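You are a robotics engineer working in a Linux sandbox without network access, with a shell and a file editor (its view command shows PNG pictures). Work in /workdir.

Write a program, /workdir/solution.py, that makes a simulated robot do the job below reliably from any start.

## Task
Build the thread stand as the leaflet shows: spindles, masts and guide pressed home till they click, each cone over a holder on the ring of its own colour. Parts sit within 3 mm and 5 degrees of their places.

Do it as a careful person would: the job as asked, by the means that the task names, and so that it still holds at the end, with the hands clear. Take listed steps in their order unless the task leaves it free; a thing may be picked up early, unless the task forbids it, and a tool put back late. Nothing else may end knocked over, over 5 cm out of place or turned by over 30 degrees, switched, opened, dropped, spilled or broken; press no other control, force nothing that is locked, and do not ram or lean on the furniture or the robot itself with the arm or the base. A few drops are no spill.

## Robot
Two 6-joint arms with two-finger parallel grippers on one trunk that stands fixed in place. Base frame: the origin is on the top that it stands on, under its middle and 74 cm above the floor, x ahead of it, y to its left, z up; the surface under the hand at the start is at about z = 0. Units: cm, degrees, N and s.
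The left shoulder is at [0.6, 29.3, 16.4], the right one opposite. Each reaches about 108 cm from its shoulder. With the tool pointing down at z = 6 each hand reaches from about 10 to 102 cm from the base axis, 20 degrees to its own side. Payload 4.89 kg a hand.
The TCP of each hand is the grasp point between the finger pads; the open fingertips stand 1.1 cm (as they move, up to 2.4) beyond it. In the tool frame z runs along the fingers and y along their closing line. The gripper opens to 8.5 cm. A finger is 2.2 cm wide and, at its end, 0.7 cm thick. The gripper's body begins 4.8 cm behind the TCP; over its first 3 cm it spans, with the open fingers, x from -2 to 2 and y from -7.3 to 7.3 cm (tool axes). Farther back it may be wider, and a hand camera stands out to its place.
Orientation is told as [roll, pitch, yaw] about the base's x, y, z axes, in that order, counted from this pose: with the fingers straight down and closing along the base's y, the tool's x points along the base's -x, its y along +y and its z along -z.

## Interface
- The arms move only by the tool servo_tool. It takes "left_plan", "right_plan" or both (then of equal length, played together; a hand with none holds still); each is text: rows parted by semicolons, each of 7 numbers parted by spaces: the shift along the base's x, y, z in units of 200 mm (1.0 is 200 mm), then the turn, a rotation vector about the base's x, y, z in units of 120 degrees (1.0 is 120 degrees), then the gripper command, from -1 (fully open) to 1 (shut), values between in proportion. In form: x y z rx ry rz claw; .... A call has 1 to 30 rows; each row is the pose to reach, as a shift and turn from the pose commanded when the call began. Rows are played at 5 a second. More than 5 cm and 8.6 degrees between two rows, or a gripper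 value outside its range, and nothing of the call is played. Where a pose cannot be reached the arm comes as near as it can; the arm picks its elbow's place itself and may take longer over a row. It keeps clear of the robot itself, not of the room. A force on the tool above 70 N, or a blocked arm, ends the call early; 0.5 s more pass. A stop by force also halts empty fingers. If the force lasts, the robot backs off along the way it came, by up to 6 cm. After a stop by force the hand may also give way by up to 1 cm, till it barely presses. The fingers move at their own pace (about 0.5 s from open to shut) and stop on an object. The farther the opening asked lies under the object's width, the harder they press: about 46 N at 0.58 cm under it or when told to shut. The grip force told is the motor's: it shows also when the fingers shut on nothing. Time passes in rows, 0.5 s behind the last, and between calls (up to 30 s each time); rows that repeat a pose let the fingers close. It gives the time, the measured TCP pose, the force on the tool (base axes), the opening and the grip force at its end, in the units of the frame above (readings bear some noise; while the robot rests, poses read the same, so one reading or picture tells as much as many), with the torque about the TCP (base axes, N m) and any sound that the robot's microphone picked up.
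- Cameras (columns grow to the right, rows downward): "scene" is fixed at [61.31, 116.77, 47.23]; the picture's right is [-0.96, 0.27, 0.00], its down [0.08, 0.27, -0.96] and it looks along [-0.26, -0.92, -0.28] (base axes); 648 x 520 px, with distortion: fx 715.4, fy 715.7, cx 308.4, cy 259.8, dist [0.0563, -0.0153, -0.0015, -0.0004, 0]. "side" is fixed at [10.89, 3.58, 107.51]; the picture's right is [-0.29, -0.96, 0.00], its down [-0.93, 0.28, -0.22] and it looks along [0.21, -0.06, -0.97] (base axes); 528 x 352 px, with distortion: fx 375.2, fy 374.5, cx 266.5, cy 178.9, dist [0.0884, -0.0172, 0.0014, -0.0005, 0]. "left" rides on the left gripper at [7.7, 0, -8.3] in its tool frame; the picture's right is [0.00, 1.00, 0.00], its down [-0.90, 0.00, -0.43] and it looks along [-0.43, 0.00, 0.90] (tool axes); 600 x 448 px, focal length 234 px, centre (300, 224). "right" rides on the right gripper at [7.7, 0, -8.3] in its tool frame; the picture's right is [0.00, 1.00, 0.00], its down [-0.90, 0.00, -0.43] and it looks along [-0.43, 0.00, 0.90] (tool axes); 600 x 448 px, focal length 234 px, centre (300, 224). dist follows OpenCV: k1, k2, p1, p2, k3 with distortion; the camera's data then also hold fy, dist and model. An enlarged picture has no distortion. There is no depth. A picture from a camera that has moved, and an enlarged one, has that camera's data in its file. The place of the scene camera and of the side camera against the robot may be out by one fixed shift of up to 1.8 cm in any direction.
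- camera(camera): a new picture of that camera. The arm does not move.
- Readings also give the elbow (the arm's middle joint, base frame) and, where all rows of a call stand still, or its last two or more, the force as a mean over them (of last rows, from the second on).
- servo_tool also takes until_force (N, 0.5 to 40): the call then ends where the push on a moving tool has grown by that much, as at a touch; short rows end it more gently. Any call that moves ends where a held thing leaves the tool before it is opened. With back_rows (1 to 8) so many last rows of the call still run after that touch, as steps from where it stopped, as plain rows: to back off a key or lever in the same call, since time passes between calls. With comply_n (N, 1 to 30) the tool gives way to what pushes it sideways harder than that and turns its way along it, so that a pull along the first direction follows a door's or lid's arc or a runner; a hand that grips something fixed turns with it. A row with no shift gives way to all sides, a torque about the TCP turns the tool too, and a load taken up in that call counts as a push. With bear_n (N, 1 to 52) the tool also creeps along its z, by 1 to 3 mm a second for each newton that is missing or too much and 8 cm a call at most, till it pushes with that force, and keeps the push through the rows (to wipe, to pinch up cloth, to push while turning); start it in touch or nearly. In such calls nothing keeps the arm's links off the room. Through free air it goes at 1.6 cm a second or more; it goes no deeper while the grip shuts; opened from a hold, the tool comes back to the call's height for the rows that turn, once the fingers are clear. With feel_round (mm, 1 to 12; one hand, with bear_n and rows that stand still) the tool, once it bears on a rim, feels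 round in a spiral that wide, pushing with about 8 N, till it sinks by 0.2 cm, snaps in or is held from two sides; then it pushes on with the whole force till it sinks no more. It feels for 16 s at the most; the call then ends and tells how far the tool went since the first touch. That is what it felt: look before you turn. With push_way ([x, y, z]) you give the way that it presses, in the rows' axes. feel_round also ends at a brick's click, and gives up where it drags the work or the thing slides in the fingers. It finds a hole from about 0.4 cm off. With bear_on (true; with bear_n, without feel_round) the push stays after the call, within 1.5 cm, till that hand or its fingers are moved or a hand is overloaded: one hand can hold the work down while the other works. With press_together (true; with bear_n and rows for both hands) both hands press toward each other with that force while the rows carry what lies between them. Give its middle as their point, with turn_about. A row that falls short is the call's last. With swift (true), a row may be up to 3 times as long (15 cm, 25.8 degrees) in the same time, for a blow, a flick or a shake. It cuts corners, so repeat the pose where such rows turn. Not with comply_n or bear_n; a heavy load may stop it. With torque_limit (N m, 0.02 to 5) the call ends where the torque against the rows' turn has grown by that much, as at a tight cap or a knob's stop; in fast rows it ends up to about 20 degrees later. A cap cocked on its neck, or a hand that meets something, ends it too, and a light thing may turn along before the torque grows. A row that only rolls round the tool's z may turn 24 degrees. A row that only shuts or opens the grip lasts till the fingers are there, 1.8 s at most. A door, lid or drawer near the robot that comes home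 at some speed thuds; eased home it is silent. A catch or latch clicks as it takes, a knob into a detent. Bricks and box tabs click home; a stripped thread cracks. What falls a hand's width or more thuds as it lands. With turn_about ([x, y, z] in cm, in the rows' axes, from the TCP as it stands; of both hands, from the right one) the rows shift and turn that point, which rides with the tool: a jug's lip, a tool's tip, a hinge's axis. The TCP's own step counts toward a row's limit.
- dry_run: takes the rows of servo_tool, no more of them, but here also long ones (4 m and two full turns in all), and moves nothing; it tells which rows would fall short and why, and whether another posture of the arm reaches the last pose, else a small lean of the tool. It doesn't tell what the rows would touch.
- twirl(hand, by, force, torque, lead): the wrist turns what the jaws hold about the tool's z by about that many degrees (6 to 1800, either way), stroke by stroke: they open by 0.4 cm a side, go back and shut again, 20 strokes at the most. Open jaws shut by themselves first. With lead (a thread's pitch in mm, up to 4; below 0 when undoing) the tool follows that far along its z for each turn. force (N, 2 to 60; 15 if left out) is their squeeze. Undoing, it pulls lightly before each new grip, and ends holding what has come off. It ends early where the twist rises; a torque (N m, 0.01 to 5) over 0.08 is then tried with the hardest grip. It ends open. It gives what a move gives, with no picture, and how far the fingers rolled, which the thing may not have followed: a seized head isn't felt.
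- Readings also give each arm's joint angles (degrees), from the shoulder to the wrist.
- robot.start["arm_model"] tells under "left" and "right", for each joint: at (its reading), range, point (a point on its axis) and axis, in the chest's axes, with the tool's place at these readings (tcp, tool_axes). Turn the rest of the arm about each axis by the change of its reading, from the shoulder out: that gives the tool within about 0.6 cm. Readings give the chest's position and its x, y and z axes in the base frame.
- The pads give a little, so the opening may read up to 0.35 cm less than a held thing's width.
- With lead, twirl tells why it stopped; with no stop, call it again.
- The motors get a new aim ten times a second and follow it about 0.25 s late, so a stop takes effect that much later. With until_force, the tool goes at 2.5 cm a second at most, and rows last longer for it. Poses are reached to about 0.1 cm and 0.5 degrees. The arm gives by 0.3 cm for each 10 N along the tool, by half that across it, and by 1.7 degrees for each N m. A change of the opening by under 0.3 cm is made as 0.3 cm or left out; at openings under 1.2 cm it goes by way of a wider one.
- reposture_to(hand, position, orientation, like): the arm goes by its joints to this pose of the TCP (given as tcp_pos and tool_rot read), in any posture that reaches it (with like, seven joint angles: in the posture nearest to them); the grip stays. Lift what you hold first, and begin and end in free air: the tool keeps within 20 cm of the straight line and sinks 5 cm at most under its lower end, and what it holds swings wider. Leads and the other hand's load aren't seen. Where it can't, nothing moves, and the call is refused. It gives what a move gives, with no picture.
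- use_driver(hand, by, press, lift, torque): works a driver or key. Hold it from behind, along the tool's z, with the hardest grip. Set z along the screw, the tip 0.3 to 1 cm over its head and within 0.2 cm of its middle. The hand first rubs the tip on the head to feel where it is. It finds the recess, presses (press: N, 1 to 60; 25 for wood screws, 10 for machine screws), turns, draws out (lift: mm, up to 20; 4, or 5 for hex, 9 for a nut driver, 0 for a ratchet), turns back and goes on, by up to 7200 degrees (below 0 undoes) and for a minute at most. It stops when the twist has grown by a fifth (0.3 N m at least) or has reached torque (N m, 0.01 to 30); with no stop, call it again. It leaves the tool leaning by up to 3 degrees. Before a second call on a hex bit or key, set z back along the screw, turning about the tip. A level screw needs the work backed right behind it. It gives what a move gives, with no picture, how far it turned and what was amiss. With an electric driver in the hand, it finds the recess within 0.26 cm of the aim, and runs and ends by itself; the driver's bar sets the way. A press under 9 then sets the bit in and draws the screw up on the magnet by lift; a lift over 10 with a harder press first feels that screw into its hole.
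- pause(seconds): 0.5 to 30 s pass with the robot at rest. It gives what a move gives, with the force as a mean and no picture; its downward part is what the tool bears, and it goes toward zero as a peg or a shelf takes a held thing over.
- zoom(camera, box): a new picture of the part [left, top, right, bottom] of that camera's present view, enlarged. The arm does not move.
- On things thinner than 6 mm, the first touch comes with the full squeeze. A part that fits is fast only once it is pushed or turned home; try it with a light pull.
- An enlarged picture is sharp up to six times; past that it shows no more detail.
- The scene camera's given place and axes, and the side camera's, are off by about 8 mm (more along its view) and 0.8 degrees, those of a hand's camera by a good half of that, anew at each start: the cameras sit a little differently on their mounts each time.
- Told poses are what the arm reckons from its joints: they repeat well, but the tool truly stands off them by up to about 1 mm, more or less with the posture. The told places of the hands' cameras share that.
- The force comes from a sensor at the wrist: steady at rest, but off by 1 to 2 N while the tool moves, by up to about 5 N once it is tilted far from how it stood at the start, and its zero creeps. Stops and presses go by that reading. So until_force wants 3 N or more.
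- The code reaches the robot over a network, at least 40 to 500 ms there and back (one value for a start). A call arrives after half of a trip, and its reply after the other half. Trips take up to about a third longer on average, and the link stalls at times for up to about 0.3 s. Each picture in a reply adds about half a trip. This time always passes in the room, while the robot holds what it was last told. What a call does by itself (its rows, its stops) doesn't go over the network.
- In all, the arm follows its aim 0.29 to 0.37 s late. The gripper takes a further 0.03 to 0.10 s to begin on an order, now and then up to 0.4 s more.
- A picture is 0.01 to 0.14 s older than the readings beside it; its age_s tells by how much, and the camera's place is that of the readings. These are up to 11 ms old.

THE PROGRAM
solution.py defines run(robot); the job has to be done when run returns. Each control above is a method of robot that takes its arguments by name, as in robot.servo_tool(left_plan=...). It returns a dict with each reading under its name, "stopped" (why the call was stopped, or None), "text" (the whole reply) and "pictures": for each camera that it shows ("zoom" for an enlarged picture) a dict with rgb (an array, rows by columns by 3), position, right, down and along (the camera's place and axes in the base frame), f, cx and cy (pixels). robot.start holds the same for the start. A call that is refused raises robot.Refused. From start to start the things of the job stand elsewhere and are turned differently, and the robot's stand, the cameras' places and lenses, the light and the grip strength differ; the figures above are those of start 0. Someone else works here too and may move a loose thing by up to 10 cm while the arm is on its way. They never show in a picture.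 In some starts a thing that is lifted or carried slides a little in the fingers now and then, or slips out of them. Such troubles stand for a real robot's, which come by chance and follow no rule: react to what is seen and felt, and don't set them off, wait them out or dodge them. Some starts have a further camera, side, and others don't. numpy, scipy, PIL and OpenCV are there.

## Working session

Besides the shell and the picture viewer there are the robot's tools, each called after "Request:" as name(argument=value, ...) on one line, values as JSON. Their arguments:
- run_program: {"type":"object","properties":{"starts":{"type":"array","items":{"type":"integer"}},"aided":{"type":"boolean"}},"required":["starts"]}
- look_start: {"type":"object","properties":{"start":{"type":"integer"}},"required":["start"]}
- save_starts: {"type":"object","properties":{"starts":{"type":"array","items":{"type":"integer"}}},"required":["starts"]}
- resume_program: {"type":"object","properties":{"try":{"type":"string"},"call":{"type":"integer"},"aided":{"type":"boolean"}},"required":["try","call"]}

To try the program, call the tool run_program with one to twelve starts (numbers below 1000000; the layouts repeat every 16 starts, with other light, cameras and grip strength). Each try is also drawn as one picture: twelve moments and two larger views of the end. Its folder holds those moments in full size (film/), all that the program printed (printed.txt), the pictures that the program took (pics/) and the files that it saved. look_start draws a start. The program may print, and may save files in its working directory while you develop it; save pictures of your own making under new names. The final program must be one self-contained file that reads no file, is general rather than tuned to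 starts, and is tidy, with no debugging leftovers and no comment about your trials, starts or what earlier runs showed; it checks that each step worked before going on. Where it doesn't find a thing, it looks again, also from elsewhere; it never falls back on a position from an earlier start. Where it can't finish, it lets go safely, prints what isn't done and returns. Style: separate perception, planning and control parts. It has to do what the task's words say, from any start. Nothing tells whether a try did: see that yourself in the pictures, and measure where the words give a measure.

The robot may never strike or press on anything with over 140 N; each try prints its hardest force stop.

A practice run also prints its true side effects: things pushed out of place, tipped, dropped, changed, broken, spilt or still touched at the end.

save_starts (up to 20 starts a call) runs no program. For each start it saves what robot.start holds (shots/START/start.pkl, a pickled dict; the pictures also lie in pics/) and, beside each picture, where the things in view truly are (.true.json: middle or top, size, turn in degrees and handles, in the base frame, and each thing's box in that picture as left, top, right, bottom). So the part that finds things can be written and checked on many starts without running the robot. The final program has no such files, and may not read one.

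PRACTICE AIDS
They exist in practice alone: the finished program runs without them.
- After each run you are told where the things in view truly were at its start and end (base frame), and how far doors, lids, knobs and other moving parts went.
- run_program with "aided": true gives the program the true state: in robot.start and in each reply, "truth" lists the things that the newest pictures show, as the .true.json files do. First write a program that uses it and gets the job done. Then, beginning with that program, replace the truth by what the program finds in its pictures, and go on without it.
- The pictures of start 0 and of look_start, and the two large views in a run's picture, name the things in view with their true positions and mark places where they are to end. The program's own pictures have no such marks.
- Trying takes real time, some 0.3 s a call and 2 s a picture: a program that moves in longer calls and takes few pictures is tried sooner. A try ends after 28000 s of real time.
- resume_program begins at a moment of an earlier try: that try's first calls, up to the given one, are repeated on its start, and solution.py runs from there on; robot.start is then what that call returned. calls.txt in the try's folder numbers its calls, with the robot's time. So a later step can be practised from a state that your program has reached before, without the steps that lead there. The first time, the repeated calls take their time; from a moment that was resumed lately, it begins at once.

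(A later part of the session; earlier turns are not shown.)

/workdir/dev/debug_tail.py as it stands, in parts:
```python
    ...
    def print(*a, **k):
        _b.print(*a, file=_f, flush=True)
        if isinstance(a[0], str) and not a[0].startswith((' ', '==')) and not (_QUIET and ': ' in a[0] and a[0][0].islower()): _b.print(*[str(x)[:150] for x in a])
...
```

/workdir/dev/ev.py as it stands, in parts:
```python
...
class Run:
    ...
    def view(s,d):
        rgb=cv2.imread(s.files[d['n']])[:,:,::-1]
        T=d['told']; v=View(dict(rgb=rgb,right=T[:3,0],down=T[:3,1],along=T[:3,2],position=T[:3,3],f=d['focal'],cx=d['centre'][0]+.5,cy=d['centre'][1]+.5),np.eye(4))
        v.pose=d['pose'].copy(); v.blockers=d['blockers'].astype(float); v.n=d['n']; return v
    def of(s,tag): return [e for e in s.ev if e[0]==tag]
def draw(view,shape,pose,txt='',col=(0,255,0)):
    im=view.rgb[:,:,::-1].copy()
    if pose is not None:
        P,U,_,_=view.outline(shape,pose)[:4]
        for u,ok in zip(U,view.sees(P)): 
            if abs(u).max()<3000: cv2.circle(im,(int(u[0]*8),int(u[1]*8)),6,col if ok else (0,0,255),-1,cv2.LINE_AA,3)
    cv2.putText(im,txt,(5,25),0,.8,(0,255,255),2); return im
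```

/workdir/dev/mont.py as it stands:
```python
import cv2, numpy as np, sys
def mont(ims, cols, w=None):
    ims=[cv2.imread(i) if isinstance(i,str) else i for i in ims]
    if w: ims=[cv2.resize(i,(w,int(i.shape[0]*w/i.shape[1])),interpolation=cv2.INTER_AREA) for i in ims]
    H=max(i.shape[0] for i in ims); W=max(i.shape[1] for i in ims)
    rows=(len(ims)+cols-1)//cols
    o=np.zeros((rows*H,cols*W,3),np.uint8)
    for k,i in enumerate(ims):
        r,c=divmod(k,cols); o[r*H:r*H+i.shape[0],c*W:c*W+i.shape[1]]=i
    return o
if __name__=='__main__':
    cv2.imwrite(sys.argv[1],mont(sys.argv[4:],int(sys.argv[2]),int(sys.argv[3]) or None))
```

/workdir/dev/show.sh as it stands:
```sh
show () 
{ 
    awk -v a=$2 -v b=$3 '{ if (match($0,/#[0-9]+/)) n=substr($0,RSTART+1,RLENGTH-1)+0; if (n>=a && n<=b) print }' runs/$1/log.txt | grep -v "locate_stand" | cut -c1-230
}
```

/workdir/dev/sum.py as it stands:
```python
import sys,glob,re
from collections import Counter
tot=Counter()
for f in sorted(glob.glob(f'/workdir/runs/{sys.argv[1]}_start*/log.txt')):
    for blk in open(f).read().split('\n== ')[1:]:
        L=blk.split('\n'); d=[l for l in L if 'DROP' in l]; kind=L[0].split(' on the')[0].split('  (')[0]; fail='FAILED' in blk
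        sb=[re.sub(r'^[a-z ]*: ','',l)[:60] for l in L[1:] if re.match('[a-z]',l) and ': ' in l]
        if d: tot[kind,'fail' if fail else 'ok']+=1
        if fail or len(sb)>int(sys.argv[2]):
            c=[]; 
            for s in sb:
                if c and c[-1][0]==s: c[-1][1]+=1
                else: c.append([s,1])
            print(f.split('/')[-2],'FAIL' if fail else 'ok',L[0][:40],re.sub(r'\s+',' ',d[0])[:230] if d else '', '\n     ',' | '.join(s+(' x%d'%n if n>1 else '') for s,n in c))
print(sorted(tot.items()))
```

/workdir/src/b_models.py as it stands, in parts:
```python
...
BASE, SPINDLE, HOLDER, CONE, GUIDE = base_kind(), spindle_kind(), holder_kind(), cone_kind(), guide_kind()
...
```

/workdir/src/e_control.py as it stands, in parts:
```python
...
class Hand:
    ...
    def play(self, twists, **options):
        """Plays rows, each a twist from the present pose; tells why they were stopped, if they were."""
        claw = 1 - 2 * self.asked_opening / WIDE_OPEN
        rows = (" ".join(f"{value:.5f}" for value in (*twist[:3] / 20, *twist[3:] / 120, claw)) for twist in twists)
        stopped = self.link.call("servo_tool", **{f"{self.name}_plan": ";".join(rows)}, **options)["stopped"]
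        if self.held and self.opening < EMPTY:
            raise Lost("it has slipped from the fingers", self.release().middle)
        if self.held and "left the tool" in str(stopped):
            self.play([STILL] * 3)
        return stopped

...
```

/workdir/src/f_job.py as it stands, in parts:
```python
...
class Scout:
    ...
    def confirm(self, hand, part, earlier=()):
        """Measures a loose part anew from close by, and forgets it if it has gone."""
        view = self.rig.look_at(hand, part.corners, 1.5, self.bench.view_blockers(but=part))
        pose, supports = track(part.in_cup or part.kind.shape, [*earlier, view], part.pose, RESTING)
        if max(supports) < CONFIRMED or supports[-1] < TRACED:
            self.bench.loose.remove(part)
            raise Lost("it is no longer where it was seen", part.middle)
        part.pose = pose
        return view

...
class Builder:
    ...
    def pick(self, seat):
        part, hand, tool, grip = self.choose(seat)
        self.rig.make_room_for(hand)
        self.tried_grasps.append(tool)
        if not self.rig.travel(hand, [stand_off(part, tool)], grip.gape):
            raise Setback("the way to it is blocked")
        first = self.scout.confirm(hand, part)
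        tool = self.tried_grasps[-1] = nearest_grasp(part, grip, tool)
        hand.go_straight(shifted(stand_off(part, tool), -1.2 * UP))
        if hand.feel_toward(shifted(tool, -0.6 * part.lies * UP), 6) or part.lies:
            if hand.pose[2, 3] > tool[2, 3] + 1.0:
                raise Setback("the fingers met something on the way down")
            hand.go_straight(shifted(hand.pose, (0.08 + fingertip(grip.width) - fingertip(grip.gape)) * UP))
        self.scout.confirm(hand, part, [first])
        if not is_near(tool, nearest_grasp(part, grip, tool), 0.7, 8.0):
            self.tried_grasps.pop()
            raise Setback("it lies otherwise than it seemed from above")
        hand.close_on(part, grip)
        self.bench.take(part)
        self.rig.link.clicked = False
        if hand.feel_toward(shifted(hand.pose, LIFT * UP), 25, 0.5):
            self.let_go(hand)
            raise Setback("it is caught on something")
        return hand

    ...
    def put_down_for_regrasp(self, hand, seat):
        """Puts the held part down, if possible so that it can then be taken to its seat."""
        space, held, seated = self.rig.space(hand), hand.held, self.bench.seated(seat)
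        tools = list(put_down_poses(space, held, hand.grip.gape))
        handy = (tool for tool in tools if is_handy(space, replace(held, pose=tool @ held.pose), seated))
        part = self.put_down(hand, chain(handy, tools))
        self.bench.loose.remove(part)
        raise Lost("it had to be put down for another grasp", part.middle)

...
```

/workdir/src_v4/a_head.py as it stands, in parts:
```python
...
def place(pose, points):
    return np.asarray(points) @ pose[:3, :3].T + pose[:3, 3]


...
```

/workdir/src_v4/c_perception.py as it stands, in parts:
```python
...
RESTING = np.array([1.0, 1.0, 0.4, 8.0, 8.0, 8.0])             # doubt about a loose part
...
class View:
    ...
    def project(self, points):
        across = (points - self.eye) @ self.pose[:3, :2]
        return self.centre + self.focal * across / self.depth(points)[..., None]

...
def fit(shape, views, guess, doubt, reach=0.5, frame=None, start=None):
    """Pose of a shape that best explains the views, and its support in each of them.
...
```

Request:
run_program(starts=[48,49,50,51,52,53,54,55], aided=true)

```text
start 48: the program ran to its end; ended at 1477 s after 1029 calls; force stops 0; side effects: none; picture: runs/015_start48/film.png
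truly, at the start (base frame, cm): thread stand base middle [26.5, -4.4, 1.8], turned -23.0 degrees; cone holder middle [8.4, -21.3, 1.8], turned 81.0 degrees; thread cone middle [44.0, -7.1, 5.1], turned 35.0 degrees; cone holder middle [28.7, -33.5, 2.6], turned 144.0 degrees; thread cone middle [38.9, 40.0, 5.6], turned 120.0 degrees; cone holder middle [18.8, -41.6, 2.2], turned 33.0 degrees; thread cone middle [35.7, 21.4, 5.9], turned 170.0 degrees; cone holder middle [27.2, -45.8, 2.6], turned 110.0 degrees; thread cone middle [53.4, 23.3, 5.6], turned -102.0 degrees; spindle middle [34.5, -24.6, 4.9], turned 90.0 degrees; spindle middle [34.5, -31.2, 4.9], turned 90.0 degrees; spindle middle [34.5, -37.8, 4.9], turned 90.0 degrees; spindle middle [34.5, -44.4, 4.9], turned 90.0 degrees; thick mast middle [44.0, -29.0, 7.0], turned -90.0 degrees; thin mast middle [44.0, -40.0, 6.7], turned -90.0 degrees; thread guide middle [8.1, 23.0, 1.6], turned -91.0 degrees
truly, at the end (base frame, cm): thread stand base middle [26.5, -4.4, 1.8], turned -23.0 degrees; cone holder middle [20.1, -7.0, 4.4], turned 0.0 degrees; thread cone middle [20.3, -7.0, 6.5], turned 6.0 degrees; cone holder middle [23.8, 1.9, 4.4], turned 168.0 degrees; thread cone middle [38.9, 40.0, 5.6], turned 120.0 degrees; cone holder middle [19.9, -19.8, 1.9], turned -161.0 degrees; thread cone middle [35.7, 21.4, 5.9], turned 170.0 degrees; cone holder middle [17.1, -21.4, 1.8], turned -73.0 degrees; thread cone middle [23.8, 1.9, 6.5], turned -141.0 degrees; spindle middle [32.7, -1.8, 5.5], turned 6.0 degrees; spindle middle [23.9, 1.9, 5.5], turned 82.0 degrees; spindle middle [29.0, -10.7, 5.5], turned -18.0 degrees; spindle middle [20.2, -7.0, 5.5], turned 84.0 degrees; thick mast middle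 [26.5, -4.4, 7.6], turned 158.0 degrees; thin mast middle [26.5, -4.4, 17.3], turned 67.0 degrees; thread guide middle [26.5, -4.4, 23.4], turned -113.0 degrees
FAILED cone holder on the yellow ring the cone holder on the yellow ring could not be set
FAILED cone holder on the blue ring the cone holder on the blue ring could not be set
The thread stand is built.
VERDICT filled 11/15 worst 0.13 bad []
END calls 1028 t 1477.2 real 2141

start 49: the program ran to its end; ended at 1453 s after 899 calls; force stops 0; side effects: none; picture: runs/015_start49/film.png
truly, at the start (base frame, cm): thread stand base middle [27.7, 0.9, 1.8], turned -77.0 degrees; cone holder middle [28.9, -15.5, 2.6], turned -34.0 degrees; thread cone middle [39.9, 17.9, 5.9], turned -37.0 degrees; cone holder middle [26.8, -27.6, 2.6], turned 85.0 degrees; thread cone middle [34.4, 45.3, 5.6], turned -60.0 degrees; cone holder middle [18.6, -31.6, 2.3], turned -109.0 degrees; thread cone middle [38.9, 29.1, 5.9], turned -37.0 degrees; cone holder middle [18.4, -18.1, 2.3], turned -18.0 degrees; thread cone middle [45.6, 40.5, 5.9], turned 91.0 degrees; spindle middle [33.8, -19.3, 4.9], turned 90.0 degrees; spindle middle [33.9, -25.9, 4.9], turned 90.0 degrees; spindle middle [33.9, -32.5, 4.9], turned 90.0 degrees; spindle middle [33.9, -39.1, 4.9], turned 90.0 degrees; thick mast middle [43.4, -23.7, 7.0], turned -90.0 degrees; thin mast middle [43.4, -34.7, 6.7], turned -90.0 degrees; thread guide middle [11.4, 26.9, 1.6], turned 28.0 degrees
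truly, at the end (base frame, cm): thread stand base middle [27.6, 0.8, 1.8], turned -77.0 degrees; cone holder middle [24.1, -5.0, 4.4], turned 91.0 degrees; thread cone middle [21.8, 4.3, 6.5], turned -162.0 degrees; cone holder middle [31.2, 6.6, 4.4], turned 65.0 degrees; thread cone middle [24.1, -5.0, 6.5], turned -118.0 degrees; cone holder middle [33.5, -2.7, 4.4], turned -136.0 degrees; thread cone middle [33.4, -2.7, 6.5], turned 153.0 degrees; cone holder middle [21.9, 4.4, 4.4], turned -20.0 degrees; thread cone middle [31.1, 6.4, 6.5], turned 106.0 degrees; spindle middle [31.2, 6.6, 5.5], turned 73.0 degrees; spindle middle [21.9, 4.4, 5.5], turned 88.0 degrees; spindle middle [24.1, -4.9, 5.5], turned 31.0 degrees; spindle middle [33.4, -2.7, 5.5], turned 107.0 degrees; thick mast middle [27.6, 0.8, 7.6], turned -78.0 degrees; thin mast middle [27.6, 0.8, 17.3], turned 13.0 degrees; thread guide middle [27.6, 0.8, 23.4], turned 13.0 degrees
The thread stand is built.
VERDICT filled 15/15 worst 0.19 bad []
END calls 898 t 1452.8 real 2054

start 50: the program ran to its end; ended at 1597 s after 1066 calls; force stops 0; side effects: none; picture: runs/015_start50/film.png
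truly, at the start (base frame, cm): thread stand base middle [26.7, -0.4, 1.8], turned 0.0 degrees; cone holder middle [19.6, -13.2, 2.2], turned -127.0 degrees; thread cone middle [45.1, 7.0, 5.1], turned -102.0 degrees; cone holder middle [28.8, -25.6, 2.6], turned -156.0 degrees; thread cone middle [31.7, 41.4, 5.9], turned 71.0 degrees; cone holder middle [23.3, -31.0, 2.6], turned -91.0 degrees; thread cone middle [44.5, 42.6, 5.9], turned 62.0 degrees; cone holder middle [7.1, -16.8, 1.8], turned -33.0 degrees; thread cone middle [53.2, 34.3, 5.7], turned -91.0 degrees; spindle middle [34.5, -19.6, 4.9], turned 90.0 degrees; spindle middle [34.5, -26.2, 4.9], turned 90.0 degrees; spindle middle [34.5, -32.8, 4.9], turned 90.0 degrees; spindle middle [34.5, -39.4, 4.9], turned 90.0 degrees; thick mast middle [44.0, -24.0, 7.0], turned -90.0 degrees; thin mast middle [44.0, -35.0, 6.7], turned -90.0 degrees; thread guide middle [8.3, 24.3, 1.6], turned -170.0 degrees
truly, at the end (base frame, cm): thread stand base middle [26.8, -0.4, 1.8], turned 0.0 degrees; cone holder middle [31.6, -5.2, 4.4], turned -70.0 degrees; thread cone middle [22.0, -5.2, 6.5], turned -57.0 degrees; cone holder middle [31.5, 4.5, 4.4], turned -116.0 degrees; thread cone middle [31.6, -5.2, 6.5], turned 5.0 degrees; cone holder middle [22.0, -5.1, 4.4], turned -124.0 degrees; thread cone middle [31.4, 4.5, 6.5], turned 48.0 degrees; cone holder middle [21.9, 4.4, 4.4], turned -105.0 degrees; thread cone middle [21.8, 4.3, 6.5], turned -92.0 degrees; spindle middle [31.6, 4.4, 5.5], turned 73.0 degrees; spindle middle [21.9, -5.2, 5.5], turned 105.0 degrees; spindle middle [22.0, 4.4, 5.5], turned 110.0 degrees; spindle middle [31.5, -5.2, 5.5], turned -20.0 degrees; thick mast middle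 [26.8, -0.4, 7.6], turned -91.0 degrees; thin mast middle [26.8, -0.4, 17.3], turned 90.0 degrees; thread guide middle [26.8, -0.4, 23.4], turned 90.0 degrees
The thread stand is built.
VERDICT filled 15/15 worst 0.24 bad []
END calls 1065 t 1596.7 real 2687

start 51: the program ran to its end; ended at 1270 s after 958 calls; force stops 0; side effects: none; picture: runs/015_start51/film.png
truly, at the start (base frame, cm): thread stand base middle [28.4, 4.1, 1.8], turned 142.0 degrees; cone holder middle [23.0, -11.5, 2.6], turned -170.0 degrees; thread cone middle [45.6, 24.8, 5.9], turned -6.0 degrees; cone holder middle [16.7, -19.8, 1.8], turned 168.0 degrees; thread cone middle [34.3, 35.8, 5.9], turned -13.0 degrees; cone holder middle [24.2, -26.3, 2.6], turned -143.0 degrees; thread cone middle [45.1, 48.8, 5.9], turned -109.0 degrees; cone holder middle [18.6, -34.8, 2.2], turned 37.0 degrees; thread cone middle [44.2, 34.9, 5.9], turned 7.0 degrees; spindle middle [34.5, -14.6, 4.9], turned 90.0 degrees; spindle middle [34.5, -21.2, 4.9], turned 90.0 degrees; spindle middle [34.5, -27.8, 4.9], turned 90.0 degrees; spindle middle [34.5, -34.4, 4.9], turned 90.0 degrees; thick mast middle [44.0, -19.0, 7.0], turned -90.0 degrees; thin mast middle [44.0, -30.0, 6.7], turned -90.0 degrees; thread guide middle [21.1, 37.8, 2.4], turned 171.0 degrees
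truly, at the end (base frame, cm): thread stand base middle [28.3, 4.2, 1.8], turned 142.0 degrees; cone holder middle [27.5, 10.9, 4.4], turned 153.0 degrees; thread cone middle [34.9, 5.1, 6.5], turned -15.0 degrees; cone holder middle [29.1, -2.6, 4.4], turned -169.0 degrees; thread cone middle [27.6, 10.9, 6.5], turned -80.0 degrees; cone holder middle [21.6, 3.3, 4.4], turned -160.0 degrees; thread cone middle [21.5, 3.4, 6.5], turned -131.0 degrees; cone holder middle [35.0, 5.0, 4.4], turned 110.0 degrees; thread cone middle [29.1, -2.6, 6.5], turned -61.0 degrees; spindle middle [27.5, 10.9, 5.5], turned 62.0 degrees; spindle middle [35.0, 5.0, 5.5], turned -92.0 degrees; spindle middle [21.5, 3.4, 5.5], turned 84.0 degrees; spindle middle [29.1, -2.6, 5.5], turned 113.0 degrees; thick mast middle [28.3, 4.2, 7.6], turned 143.0 degrees; thin mast middle [28.3, 4.2, 17.3], turned -39.0 degrees; thread guide middle [28.3, 4.2, 23.4], turned 142.0 degrees
The thread stand is built.
VERDICT filled 15/15 worst 0.16 bad []
END calls 957 t 1269.5 real 2034

start 52: the program ran to its end; ended at 2456 s after 1834 calls; force stops 0; side effects: none; picture: runs/015_start52/film.png
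truly, at the start (base frame, cm): thread stand base middle [40.6, -1.3, 1.8], turned 5.0 degrees; cone holder middle [7.9, -27.1, 1.8], turned 124.0 degrees; thread cone middle [43.7, 15.0, 5.9], turned 62.0 degrees; cone holder middle [29.6, -32.7, 2.6], turned -164.0 degrees; thread cone middle [39.0, 34.7, 5.9], turned -35.0 degrees; cone holder middle [17.6, -31.3, 1.8], turned -111.0 degrees; thread cone middle [47.7, 40.3, 5.9], turned -101.0 degrees; cone holder middle [20.4, -12.8, 2.2], turned -162.0 degrees; thread cone middle [44.6, 25.9, 5.9], turned -89.0 degrees; spindle middle [34.5, -19.6, 4.9], turned 90.0 degrees; spindle middle [34.5, -26.2, 4.9], turned 90.0 degrees; spindle middle [34.5, -32.8, 4.9], turned 90.0 degrees; spindle middle [34.5, -39.4, 4.9], turned 90.0 degrees; thick mast middle [44.0, -24.0, 7.0], turned -90.0 degrees; thin mast middle [44.0, -35.0, 6.7], turned -90.0 degrees; thread guide middle [11.7, 26.0, 1.6], turned -62.0 degrees
truly, at the end (base frame, cm): thread stand base middle [40.6, -1.3, 1.8], turned 5.0 degrees; cone holder middle [11.4, -20.8, 1.6], turned 141.0 degrees; thread cone middle [36.2, -6.5, 6.5], turned 92.0 degrees; cone holder middle [45.0, 3.9, 4.4], turned -146.0 degrees; thread cone middle [39.0, 34.7, 5.9], turned -35.0 degrees; cone holder middle [35.4, 3.0, 4.4], turned 179.0 degrees; thread cone middle [45.0, 3.9, 6.5], turned -97.0 degrees; cone holder middle [36.2, -6.5, 4.4], turned -67.0 degrees; thread cone middle [35.4, 3.1, 6.5], turned -93.0 degrees; spindle middle [32.8, -19.3, 5.1], turned 100.0 degrees; spindle middle [45.0, 3.9, 5.5], turned 96.0 degrees; spindle middle [35.4, 3.1, 5.5], turned 157.0 degrees; spindle middle [36.2, -6.5, 5.5], turned -118.0 degrees; thick mast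 middle [40.6, -1.3, 7.6], turned 5.0 degrees; thin mast middle [40.6, -1.3, 17.3], turned -85.0 degrees; thread guide middle [40.6, -1.3, 23.4], turned -85.0 degrees
FAILED spindle on the yellow ring a spindle is nowhere to be seen
The thread stand is built.
VERDICT filled 12/15 worst 0.08 bad []
END calls 1833 t 2455.2 real 3840

start 53: the program ran to its end; ended at 1927 s after 1490 calls; force stops 0; side effects: none; picture: runs/015_start53/film.png
truly, at the start (base frame, cm): thread stand base middle [33.0, 0.8, 1.8], turned -84.0 degrees; cone holder middle [22.4, -12.6, 1.8], turned 165.0 degrees; thread cone middle [47.5, 16.5, 5.9], turned 1.0 degrees; cone holder middle [17.9, -25.4, 1.8], turned -1.0 degrees; thread cone middle [40.7, 33.8, 5.9], turned -59.0 degrees; cone holder middle [23.8, -29.9, 2.6], turned -112.0 degrees; thread cone middle [43.6, 44.6, 5.6], turned -18.0 degrees; cone holder middle [23.0, -40.4, 2.6], turned -152.0 degrees; thread cone middle [46.1, 24.8, 5.9], turned 72.0 degrees; spindle middle [34.5, -19.6, 4.9], turned 90.0 degrees; spindle middle [34.5, -26.2, 4.9], turned 90.0 degrees; spindle middle [34.5, -32.8, 4.9], turned 90.0 degrees; spindle middle [34.5, -39.4, 4.9], turned 90.0 degrees; thick mast middle [44.0, -24.0, 7.0], turned -90.0 degrees; thin mast middle [44.0, -35.0, 6.7], turned -90.0 degrees; thread guide middle [23.9, 35.1, 2.4], turned -122.0 degrees
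truly, at the end (base frame, cm): thread stand base middle [32.9, 0.8, 1.8], turned -84.0 degrees; cone holder middle [37.2, 6.0, 4.4], turned 165.0 degrees; thread cone middle [27.7, 5.0, 6.5], turned 15.0 degrees; cone holder middle [27.6, 5.0, 4.4], turned 29.0 degrees; thread cone middle [28.8, -4.4, 6.5], turned -5.0 degrees; cone holder middle [38.3, -3.4, 4.4], turned 175.0 degrees; thread cone middle [38.3, -3.5, 6.5], turned -121.0 degrees; cone holder middle [28.7, -4.5, 4.4], turned -12.0 degrees; thread cone middle [37.1, 5.9, 6.5], turned 154.0 degrees; spindle middle [37.2, 6.1, 5.5], turned 81.0 degrees; spindle middle [27.6, 5.0, 5.5], turned 96.0 degrees; spindle middle [38.2, -3.4, 5.5], turned 140.0 degrees; spindle middle [28.7, -4.5, 5.5], turned 116.0 degrees; thick mast middle [32.9, 0.8, 7.6], turned -172.0 degrees; thin mast middle [32.9, 0.8, 17.3], turned 6.0 degrees; thread guide middle [34.4, 15.7, 2.4], turned 166.0 degrees
FAILED guide the guide could not be set
The thread stand is built.
VERDICT filled 14/15 worst 0.19 bad []
END calls 1489 t 1927.2 real 2926

start 54: the program ran to its end; ended at 2105 s after 1310 calls; force stops 0; side effects: none; picture: runs/015_start54/film.png
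truly, at the start (base frame, cm): thread stand base middle [36.8, -0.1, 1.8], turned 36.0 degrees; cone holder middle [22.1, -18.4, 2.6], turned -143.0 degrees; thread cone middle [36.0, 18.5, 5.9], turned 90.0 degrees; cone holder middle [26.8, -29.2, 2.6], turned -125.0 degrees; thread cone middle [41.6, 44.7, 5.7], turned 29.0 degrees; cone holder middle [17.5, -31.7, 2.2], turned -123.0 degrees; thread cone middle [53.2, 35.4, 5.7], turned 53.0 degrees; cone holder middle [20.4, -39.9, 2.6], turned -70.0 degrees; thread cone middle [48.3, 25.1, 5.9], turned 6.0 degrees; spindle middle [34.1, -22.6, 4.9], turned 85.0 degrees; spindle middle [33.5, -29.2, 4.9], turned 85.0 degrees; spindle middle [33.0, -35.7, 4.9], turned 85.0 degrees; spindle middle [32.4, -42.3, 4.9], turned 85.0 degrees; thick mast middle [43.2, -27.8, 7.0], turned -95.0 degrees; thin mast middle [42.3, -38.7, 6.7], turned -95.0 degrees; thread guide middle [19.7, 28.3, 2.2], turned -112.0 degrees
truly, at the end (base frame, cm): thread stand base middle [36.8, -0.1, 1.8], turned 36.0 degrees; cone holder middle [37.8, 6.6, 4.4], turned -171.0 degrees; thread cone middle [35.6, -6.7, 6.5], turned 158.0 degrees; cone holder middle [30.2, 1.0, 4.4], turned -130.0 degrees; thread cone middle [43.4, -1.2, 6.5], turned -147.0 degrees; cone holder middle [43.5, -1.1, 4.4], turned 85.0 degrees; thread cone middle [37.8, 6.7, 6.5], turned 99.0 degrees; cone holder middle [35.7, -6.8, 4.4], turned -123.0 degrees; thread cone middle [30.1, 0.9, 6.5], turned 33.0 degrees; spindle middle [43.5, -1.2, 5.5], turned -13.0 degrees; spindle middle [35.7, -6.8, 5.5], turned 153.0 degrees; spindle middle [30.1, 1.0, 5.5], turned 174.0 degrees; spindle middle [37.9, 6.6, 5.5], turned 110.0 degrees; thick mast middle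 [36.8, -0.1, 7.6], turned 125.0 degrees; thin mast middle [36.8, -0.1, 17.3], turned 36.0 degrees; thread guide middle [31.1, 19.9, 2.4], turned 73.0 degrees
FAILED guide the guide could not be set
The thread stand is built.
VERDICT filled 14/15 worst 0.15 bad []
END calls 1309 t 2105.1 real 3796

start 55: the program ran to its end; ended at 1755 s after 1270 calls; force stops 0; side effects: none; picture: runs/015_start55/film.png
truly, at the start (base frame, cm): thread stand base middle [25.4, 1.1, 1.8], turned 87.0 degrees; cone holder middle [3.6, -18.6, 1.8], turned -42.0 degrees; thread cone middle [31.5, 19.1, 5.9], turned -92.0 degrees; cone holder middle [25.4, -21.7, 2.6], turned 102.0 degrees; thread cone middle [32.1, 47.6, 5.9], turned -45.0 degrees; cone holder middle [21.4, -31.9, 2.6], turned -76.0 degrees; thread cone middle [42.3, 37.9, 5.9], turned 169.0 degrees; cone holder middle [0.1, -28.0, 1.8], turned -167.0 degrees; thread cone middle [39.5, 28.8, 5.9], turned 90.0 degrees; spindle middle [29.5, -14.6, 4.9], turned 90.0 degrees; spindle middle [29.5, -21.2, 4.9], turned 90.0 degrees; spindle middle [29.5, -27.8, 4.9], turned 90.0 degrees; spindle middle [29.5, -34.4, 4.9], turned 90.0 degrees; thick mast middle [39.0, -19.0, 7.0], turned -90.0 degrees; thin mast middle [39.0, -30.0, 6.7], turned -90.0 degrees; thread guide middle [18.6, 30.6, 2.4], turned -80.0 degrees
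truly, at the end (base frame, cm): thread stand base middle [25.4, 1.0, 1.8], turned 87.0 degrees; cone holder middle [20.4, -3.5, 4.4], turned -132.0 degrees; thread cone middle [29.9, -4.0, 6.5], turned -93.0 degrees; cone holder middle [20.8, 6.1, 4.4], turned 85.0 degrees; thread cone middle [30.4, 5.6, 6.5], turned -50.0 degrees; cone holder middle [30.4, 5.7, 4.4], turned -112.0 degrees; thread cone middle [20.8, 6.1, 6.5], turned 135.0 degrees; thread cone middle [20.5, -3.4, 6.5], turned 104.0 degrees; spindle middle [20.8, 6.1, 5.5], turned 55.0 degrees; spindle middle [20.4, -3.5, 5.5], turned 28.0 degrees; spindle middle [30.4, 5.6, 5.5], turned 10.0 degrees; spindle middle [30.0, -4.0, 5.5], turned 101.0 degrees; thick mast middle [25.4, 1.0, 7.6], turned -3.0 degrees; thin mast middle [25.4, 1.0, 17.3], turned -92.0 degrees; thread guide middle [25.4, 1.0, 23.4], turned 87.0 degrees; parts board middle [31.0, 33.5, 0.4], turned -90.0 degrees
The thread stand is built.
VERDICT filled 15/15 worst 0.21 bad ['cone holder on the red ring 9.60 0']
END calls 1269 t 1754.7 real 2646
```

```bash
cd /workdir && python3 dev/sum.py 015 3 | sed 's/it had to be put down for another grasp/PUTDOWN/g; s/it has slipped from the fingers/SLIP/g; s/it lies otherwise than it seemed from above/OTHERWISE/g; s/it is no longer where it was seen/GONE/g' | cut -c1-330; grep -h "FLIPPED\|flip failed" runs/015_*/log.txt
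```

```text
015_start48 FAIL cone holder on the yellow ring  (#427 t=  #440 DROP cone holder from [ 24.44 -41.76 14.56] base [26.38 -4.39] -> [('cone holder', [32.3, -38.8, 2.4], 97)] 
      SLIP | PUTDOWN x7
015_start48 FAIL cone holder on the blue ring  (#617 t=86  
      PUTDOWN x2 | the fingers met something on the way down x6
015_start50 ok thin mast  (#707 t=984 real=1465)  #725 DROP thin mast from [26.7 -0.42 27.17] base [26.7 -0.39] -> [('thin mast', [26.6, -0.2, 19.6], 7)] 
      SLIP | the fingers shut to 0.0 cm, which is not its width x2 | PUTDOWN | it does not go onto its seat x3
015_start52 FAIL spindle on the yellow ring  (#731 t=963   
      it has not been found
015_start53 FAIL guide  (#1258 t=1501 real=2445)  
      PUTDOWN x3 | SLIP | PUTDOWN x4
015_start54 ok cone holder on the yellow ring  (#523 t=  #538 DROP cone holder from [ 26.37 -27.49 17.33] base [36.78 -0.08] -> [('cone holder', [24.5, -21.4, 2.4], 97)] 
      SLIP | PUTDOWN x2 | OTHERWISE
015_start54 ok cone on the yellow ring  (#928 t=1283 re  #944 DROP cone from [46.61 6.08 21.77] base [36.74 -0.06] -> [('thread cone', [50.6, 5.7, 2.3], 96)] 
      SLIP | the fingers met something on the way down x4 | PUTDOWN
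015_start54 FAIL guide  (#1148 t=1626 real=2406)  
      it does not go onto its seat x8
015_start55 ok spindle on the yellow ring  (#272 t=313   
      the fingers shut to 0.0 cm, which is not its width x3 | PUTDOWN
015_start55 ok guide  (#1092 t=1430 real=2208)  
      PUTDOWN x5
[(('cone', 'ok'), 11), (('cone holder', 'fail'), 1), (('cone holder', 'ok'), 20), (('spindle', 'ok'), 17), (('thick mast', 'ok'), 6), (('thin mast', 'ok'), 8)]
  FLIPPED [([46.3, 3.6, 1.6], 0)]
  FLIPPED [([43.4, 18.7, 2.4], 0)]
  flip failed it has not been found
  FLIPPED [([30.7, 24.9, 2.4], 0)]
  FLIPPED [([20.2, 17.7, 2.4], 0)]
  FLIPPED [([38.4, 24.3, 2.4], 180)]
  FLIPPED [([24.3, 38.1, 2.4], 180)]
  FLIPPED [([36.5, 22.2, 2.4], 180)]
```

```bash
cd /workdir && source dev/show.sh; show 015_start48 440 520 | grep -v "sup 0.[0-3]" | cut -c1-200; echo ....; show 015_start48 655 700 | grep -v "sup 0.[0-3]" | cut -c1-200
```

```text
  #440 DROP cone holder from [ 24.44 -41.76  14.56] base [26.38 -4.39] -> [('cone holder', [32.3, -38.8, 2.4], 97)]
cone holder on the yellow ring: it has slipped from the fingers
  #446 recognise cone holder/1 at [ 31.32 -39.51   2.95] sup 0.65 [ 32.22 -38.71   2.37] tilt 97.3 ERR [-0.08  0.09 -0.03] true tilt 97
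  #452 recognise cone holder/1 at [ 18.19 -23.09   2.95] sup 0.43 [ 18.02 -21.61   2.64] tilt 80.2 ERR [ 0.12 -0.61  0.84] true tilt 180
  #453 recognise cone holder/1 at [ 31.32 -39.32   2.95] sup 0.65 [ 32.23 -38.71   2.34] tilt 97.3 ERR [-0.07  0.09 -0.06] true tilt 97
  #456 recognise cone holder/1 at [26.02 -5.07  3.85] sup 0.43 [25.97 -6.29  3.54] tilt 89.8 ERR [ 5.87  0.71 -0.86] true tilt 0
  #461 recognise cone holder/1 at [ 32.22 -38.71   2.37] sup 0.75 [ 32.25 -38.81   2.47] tilt 96.0 ERR [-0.05 -0.01  0.07] true tilt 97
  #461 triangulate cone holder sup [0.7  0.76] [ 32.23 -38.73   2.39] tilt 97.0 ERR [-0.07  0.07 -0.01] true tilt 97
  #466 confirm cone holder sup [1.] moved [-0.02 -0.01 -0.03  1.81  1.48 -0.02] [ 17.81 -20.93   1.83] tilt 179.7 ERR [-0.09  0.07  0.03] true tilt 180 cpu 0.0
    #468 right {'until_force': 6}  [18.03, -21.0, 4.74] F [-1.2, 1.6, -1.9] op 5.24 
  #469 confirm cone holder sup [1. 1.] moved [ 0.02 -0.   -0.02  0.06 -0.1  -0.  ] [ 17.83 -20.93   1.81] tilt 179.6 ERR [-0.07  0.07  0.01] true tilt 180 cpu 0.1
  #469 grip right (1.3, 2.0, '') posture [  7.2   26.26   4.74  29.89  14.17 -22.76] in hand [-1.14 -0.01  2.16] [-0.55  0.    0.84]
    #471 right {'until_force': 25}  [18.05, -21.02, 7.24] F [-1.0, 0.6, -2.0] op 3.52 
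    #472 right {'until_force': 4} stop [18.02, -21.02, 4.73] F [-1.7, 0.6, -1.1] op 3.52 
    #474 right {'until_force': 10}  [20.58, -21.94, 8.93] F [-2.3, 1.0, -2.0] op 5.2 
cone holder on the yellow ring: it had to be put down for another grasp
  #483 recognise cone holder/1 at [ 17.77 -21.02   2.95] sup 1.00 [ 17.75 -20.93   1.86] tilt 179.0 ERR [-0.05 -0.03  0.06] true tilt 180
  #486 recognise cone holder/1 at [ 17.75 -20.93   1.86] sup 0.71 [ 18.05 -20.96   2.14] tilt 176.7 ERR [ 0.25 -0.06  0.34] true tilt 180
  #486 triangulate cone holder sup [1.   0.59] [ 17.88 -21.07   1.89] tilt 173.8 ERR [ 0.08 -0.17  0.09] true tilt 180
  #490 confirm cone holder sup [1.] moved [-0.   -0.01 -0.06  4.92  2.67  1.14] [ 17.79 -20.93   1.82] tilt 179.4 ERR [-0.01 -0.03  0.02] true tilt 180 cpu 0.1
    #492 right {'until_force': 6}  [17.96, -20.85, 4.73] F [-1.0, -0.1, -1.6] op 5.2 
  #493 confirm cone holder sup [1. 1.] moved [ 0.   -0.01 -0.01  0.34  0.21  0.87] [ 17.79 -20.92   1.81] tilt 179.7 ERR [-0.01 -0.02  0.01] true tilt 180 cpu 0.1
  #493 grip right (1.3, 2.0, '') posture [ 15.89  29.51   4.73  30.7    8.72 -14.8 ] in hand [-1.13 -0.07  2.14] [-0.53  0.    0.85]
    #495 right {'until_force': 25}  [17.96, -20.85, 7.24] F [-1.0, 0.9, -2.7] op 3.56 
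    #496 right {'until_force': 4} stop [17.99, -20.84, 4.74] F [-1.8, 1.0, -1.4] op 3.56 
    #498 right {'until_force': 10}  [20.6, -20.9, 8.98] F [-1.6, -0.2, -2.6] op 5.2 
cone holder on the yellow ring: it had to be put down for another grasp
  #505 recognise cone holder/1 at [ 17.77 -20.83   2.95] sup 1.00 [ 17.8  -20.84   1.85] tilt 179.2
  #508 recognise cone holder/1 at [ 17.8  -20.84   1.85] sup 0.76 [ 18.07 -20.82   2.11] tilt 177.0
  #508 triangulate cone holder sup [1.   0.56] [ 17.92 -20.97   1.88] tilt 174.4
  #512 confirm cone holder sup [1.] moved [-0.02 -0.02 -0.08  4.4   2.06  0.23] [ 17.84 -20.85   1.79] tilt 179.1 cpu 0.0
    #514 right {'until_force': 6}  [18.05, -20.87, 4.75] F [-1.3, 0.0, -2.0] op 5.2 
  #515 confirm cone holder sup [1.   0.99] moved [ 0.   -0.    0.01  0.63  0.5   0.23] [ 17.83 -20.84   1.81] tilt 179.6 cpu 0.1
  #515 grip right (1.3, 2.0, '') posture [22.03 32.24  4.75 32.99  3.95 -6.82] in hand [-1.16  0.1   2.16] [-0.55  0.01  0.83]
    #517 right {'until_force': 25}  [18.0, -20.84, 7.28] F [-1.8, 1.2, -1.8] op 3.56 
    #518 right {'until_force': 4} stop [18.04, -20.82, 4.76] F [-2.2, 0.3, -0.7] op 3.56 
    #520 right {'until_force': 10}  [20.66, -20.13, 9.01] F [-1.9, 0.3, -2.5] op 5.2 
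cone holder on the yellow ring: it had to be put down for another grasp
....
  #656 recognise cone holder/1 at [ 32.33 -38.27   2.43] sup 0.76 [ 32.36 -38.21   2.31] tilt 97.3 ERR [-0.04  0.09 -0.09] true tilt 97
  #656 triangulate cone holder sup [0.68 0.79] [ 32.35 -38.24   2.35] tilt 96.7 ERR [-0.05  0.06 -0.05] true tilt 97
  #661 confirm cone holder sup [0.6] moved [ 0.1   0.   -0.15 -0.82 -0.37 -1.44] [ 32.41 -38.24   2.22] tilt 95.9 ERR [ 0.01  0.06 -0.18] true tilt 97 cpu 0.2
    #663 right {'until_force': 6} stop [32.41, -38.18, 2.9] F [-0.2, -0.1, -0.1] op 5.0 
  #665 confirm cone holder sup [0.57 0.61] moved [ 0.03 -0.03 -0.01 -1.42  2.27 -0.61] [ 32.41 -38.27   2.26] tilt 94.2 ERR [ 0.01  0.03 -0.14] true tilt 97 cpu 0.5
  #665 grip right (1.3, 1.7, 'ASKEW') posture [-21.75  23.     3.2   -0.22  -0.18   6.75] in hand [0.02 0.42 0.9 ] [-0.13 -0.99  0.08]
    #667 right {'until_force': 25}  [32.41, -38.16, 5.67] F [-0.5, 0.1, -2.4] op 3.64 
    #671 right {'until_force': 4} stop [20.94, -19.9, 3.1] F [-0.2, 0.3, 0.2] op 3.64 
    #673 right {'until_force': 10}  [20.89, -19.93, 8.03] F [-0.7, 1.0, -2.1] op 4.92 
cone holder on the blue ring: it had to be put down for another grasp
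  #681 recognise cone holder/1 at [ 19.23 -20.41   2.95] sup 0.51 [ 19.99 -19.84   2.42] tilt 81.0 ERR [-0.01 -0.04  0.42] true tilt 81
  #688 recognise cone holder/1 at [ 19.23 -20.41   2.95] sup 0.51 [ 19.97 -19.76   2.13] tilt 83.4 ERR [-0.03  0.04  0.13] true tilt 81
  #694 recognise cone holder/1 at [ 19.97 -19.76   2.13] sup 0.61 [ 19.99 -19.94   2.28] tilt 80.6 ERR [-0.01 -0.14  0.28] true tilt 81
  #694 triangulate cone holder sup [0.65 0.64] [ 19.97 -19.78   2.06] tilt 81.5 ERR [-0.03  0.02  0.06] true tilt 81
  #698 confirm cone holder sup [0.7] moved [ 0.01 -0.03 -0.04 -1.04  2.19 -0.37] [ 19.98 -19.82   2.02] tilt 81.3 ERR [-0.02 -0.02  0.02] true tilt 81 cpu 0.0
    #700 right {'until_force': 6} stop [20.16, -20.19, 5.77] F [0.1, 0.5, -0.8] op 5.24 
cone holder on the blue ring: the fingers met something on the way down
```

```bash
cd /workdir && source dev/show.sh; show 015_start53 1258 1330 | grep -v "sup 0.[0-3]" | cut -c1-200; echo ....; show 015_start54 1148 1185 | grep -v "sup 0.[0-3]" | cut -c1-200; echo ....; grep "guide" runs/015_start55/log.txt | grep "triang" | cut -c1-200
```

```text
== guide  (#1258 t=1501 real=2445)
  #1263 recognise guide/1 at [38.33 23.73  2.55] sup 0.74 [38.39 24.36  2.4 ] tilt 179.8 ERR [-0.01  0.06 -0.  ] true tilt 180 dyaw 0.3
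  #1266 recognise guide/1 at [38.39 24.37  2.37] sup 0.83 [38.32 24.3   2.28] tilt 179.8 ERR [-0.08 -0.   -0.12] true tilt 180 dyaw 0.3
  #1266 triangulate guide sup [0.7  0.83] [38.37 24.36  2.37] tilt 179.6 ERR [-0.03  0.06 -0.03] true tilt 180 dyaw 0.3
  #1271 confirm guide sup [0.7] moved [ 0.04 -0.02  0.   -0.44 -0.2  -0.05] [38.41 24.33  2.38] tilt 179.9 ERR [ 0.01  0.03 -0.02] true tilt 180 dyaw 0.2 cpu 0.0
    #1273 left {'until_force': 6}  [38.19, 24.07, 4.98] F [1.7, -0.6, -0.4] op 4.37 
  #1274 confirm guide sup [0.65 0.67] moved [ 0.02 -0.    0.   -0.14  0.28  0.06] [38.42 24.33  2.38] tilt 179.7 ERR [ 0.02  0.03 -0.02] true tilt 180 dyaw 0.3 cpu 0.7
  #1274 grip left (1.4, 2.0, '') posture [-27.31  30.2    4.98 -18.51  30.37  56.78] in hand [1.13 0.09 2.18] [0.58 0.   0.82]
    #1276 left {'until_force': 25}  [38.11, 24.13, 7.53] F [0.9, -1.0, -1.2] op 2.41 
    #1281 left {'until_force': 4} stop [37.17, 22.37, 5.84] F [2.0, 0.6, 0.8] op 2.41 
    #1283 left {'until_force': 10}  [39.08, 26.62, 7.54] F [1.7, 0.5, 0.0] op 4.48 
guide: it had to be put down for another grasp
  #1292 recognise guide/1 at [34.61 16.09  2.55] sup 0.79 [34.83 15.67  2.39] tilt 179.6 ERR [ 0.03  0.07 -0.01] true tilt 180 dyaw -0.3
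  #1295 recognise guide/1 at [34.83 15.67  2.36] sup 0.75 [34.79 15.62  2.26] tilt 179.8 ERR [-0.01  0.02 -0.14] true tilt 180 dyaw -0.3
  #1295 triangulate guide sup [0.77 0.69] [34.82 15.66  2.33] tilt 179.9 ERR [ 0.02  0.06 -0.07] true tilt 180 dyaw -0.3
  #1299 confirm guide sup [0.77] moved [-0.08 -0.05 -0.02  0.46  0.23 -0.2 ] [34.73 15.63  2.31] tilt 179.5 ERR [-0.07  0.03 -0.09] true tilt 180 dyaw -0.5 cpu 0.1
    #1301 left {'until_force': 6}  [34.82, 15.82, 4.95] F [0.5, 0.3, 0.1] op 4.37 
  #1302 confirm guide sup [0.72 0.69] moved [ 0.    0.   -0.01  0.11 -0.22  0.06] [34.74 15.63  2.3 ] tilt 179.4 ERR [-0.06  0.03 -0.1 ] true tilt 180 dyaw -0.4 cpu 0.1
  #1302 grip left (1.4, 2.0, '') posture [  -0.4    34.63    4.95   15.79  -31.32 -117.4 ] in hand [1.24 0.03 2.16] [0.58 0.01 0.82]
    #1304 left {'until_force': 25}  [34.83, 15.87, 7.44] F [0.7, 0.4, -0.7] op 2.41 
    #1309 left {'until_force': 4} stop [37.08, 22.35, 5.72] F [2.2, 1.2, 0.0] op 2.41 
    #1311 left {'until_force': 10}  [39.01, 26.61, 7.46] F [1.7, 0.2, 0.1] op 4.48 
guide: it had to be put down for another grasp
  #1321 recognise guide/1 at [44.8  23.93  2.55] sup 0.75 [45.11 23.39  2.37] tilt 179.8 ERR [ 0.01  0.09 -0.03] true tilt 180 dyaw 0.2
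  #1323 recognise guide/1 at [45.11 23.39  2.34] sup 0.82 [45.02 23.3   2.29] tilt 179.8 ERR [-0.08  0.   -0.11] true tilt 180 dyaw 0.3
  #1323 triangulate guide sup [0.73 0.81] [45.07 23.37  2.4 ] tilt 179.7 ERR [-0.03  0.07 -0.  ] true tilt 180 dyaw 0.2
  #1328 confirm guide sup [0.72] moved [ 0.07 -0.04 -0.01 -0.5  -0.12  0.03] [45.14 23.32  2.39] tilt 179.8 ERR [ 0.04  0.02 -0.01] true tilt 180 dyaw 0.3 cpu 0.0
    #1330 left {'until_force': 6}  [45.0, 23.21, 5.05] F [1.3, -0.7, -0.2] op 4.37 
....
== guide  (#1148 t=1626 real=2406)
  #1160 recognise guide/1 at [23.13 39.23  2.55] sup 0.71 [24.25 38.13  2.35] tilt 179.9 ERR [-0.05  0.03 -0.05] true tilt 180 dyaw -0.3
  #1163 recognise guide/1 at [24.25 38.13  2.32] sup 0.84 [24.19 38.15  3.19] tilt 0.6 ERR [-0.11  0.05  0.79] true tilt 180 dyaw -0.4
  #1163 triangulate guide sup [0.71 0.83] [24.21 38.14  3.22] tilt 0.1 ERR [-0.09  0.04  0.82] true tilt 180 dyaw -0.4
  #1167 confirm guide sup [0.74] moved [-0.08  0.03 -0.36  2.75  2.71 -0.05] [24.21 38.09  2.86] tilt 3.9 ERR [-0.09 -0.01  0.46] true tilt 180 dyaw -0.4 cpu 0.1
    #1169 left {'until_force': 6}  [24.29, 38.05, 5.17] F [0.1, 0.8, 0.7] op 4.35 
  #1170 confirm guide sup [0.75 0.64] moved [-0.    0.03 -0.    0.38  0.12  0.03] [24.21 38.11  2.86] tilt 4.3 ERR [-0.09  0.01  0.46] true tilt 180 dyaw -0.4 cpu 0.5
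  #1170 grip left (1.4, 2.0, '') posture [ 12.51  19.75   5.17   6.71  13.34 -61.86] in hand [-0.53 -0.03  2.43] [ 0.18  0.01 -0.98]
    #1172 left {'until_force': 25}  [24.21, 38.04, 7.65] F [0.0, -0.4, -0.4] op 2.41 
  #1178 measure_held guide sup [0.53 0.59] moved [-0.1  -0.04  0.12 -2.23  2.38 -0.05] [36.72 -0.01 27.98] tilt 3.0 ERR [-0.08 -0.01  0.68] true tilt 179 dyaw -0.3 cpu 0.6
    #1181 left {'until_force': 5} stop [36.82, -0.16, 27.62] F [0.5, 0.5, 1.8] op 2.41 
guide: it does not go onto its seat
    #1182 left {'until_force': 25}  [36.78, -0.05, 30.64] F [0.3, 0.7, 0.0] op 2.41 
....
  #1099 triangulate guide sup [0.81 0.81] [36.45 22.18  2.35] tilt 179.9 ERR [-0.05 -0.02 -0.05] true tilt 180 dyaw -0.3
  #1127 triangulate guide sup [0.73 0.75] [33.36 25.09  2.34] tilt 179.9 ERR [-0.04 -0.01 -0.06] true tilt 180 dyaw -0.3
  #1156 triangulate guide sup [0.78 0.79] [35.23 24.28  2.34] tilt 179.9 ERR [ 0.03 -0.02 -0.06] true tilt 180 dyaw -0.3
  #1185 triangulate guide sup [0.74 0.75] [32.1  25.39  2.34] tilt 179.9 ERR [ 0.   -0.01 -0.06] true tilt 180 dyaw -0.2
  #1214 triangulate guide sup [0.7  0.78] [35.51 24.42  2.35] tilt 179.9 ERR [ 0.01  0.02 -0.05] true tilt 180 dyaw -0.2
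  #1243 triangulate guide sup [0.82 0.84] [36.37 25.26  2.32] tilt 0.0 ERR [-0.03 -0.04 -0.08] true tilt 0 dyaw 0.6
```

```bash
cd /workdir/dev && cat > v3.py <<'E'
from ev import *
r=Run(15,54); ims=[]
E=[e for e in r.of('rec') if e[3]['n'] in (1160,1163)]
true=E[0][5][0]
for e in E:
    v=r.view(e[3])
    for p in (true,E[1][5][0]):
        p,s=fit(GUIDE.shape,[v],p,RESTING); im=draw(v,GUIDE.shape,p); c=v.project(place(true,GUIDE.middle)).astype(int); im=cv2.copyMakeBorder(im,200,200,200,200,0)[c[1]+50:c[1]+350,c[0]+50:c[0]+350]; ims.append(cv2.resize(im,None,fx=2,fy=2)); print(s,p[:3,3])
cv2.imwrite('/tmp/v1.png',mont(ims,2))
E
python3 v3.py
```

```text
(np.float64(0.7171372077364861),) [24.25 38.13  3.94]
(np.float64(0.7245120407078756),) [24.24 38.14  1.65]
(np.float64(0.790213722721747),) [24.2  38.14  3.98]
(np.float64(0.8359829594579117),) [24.2  38.14  1.64]
```

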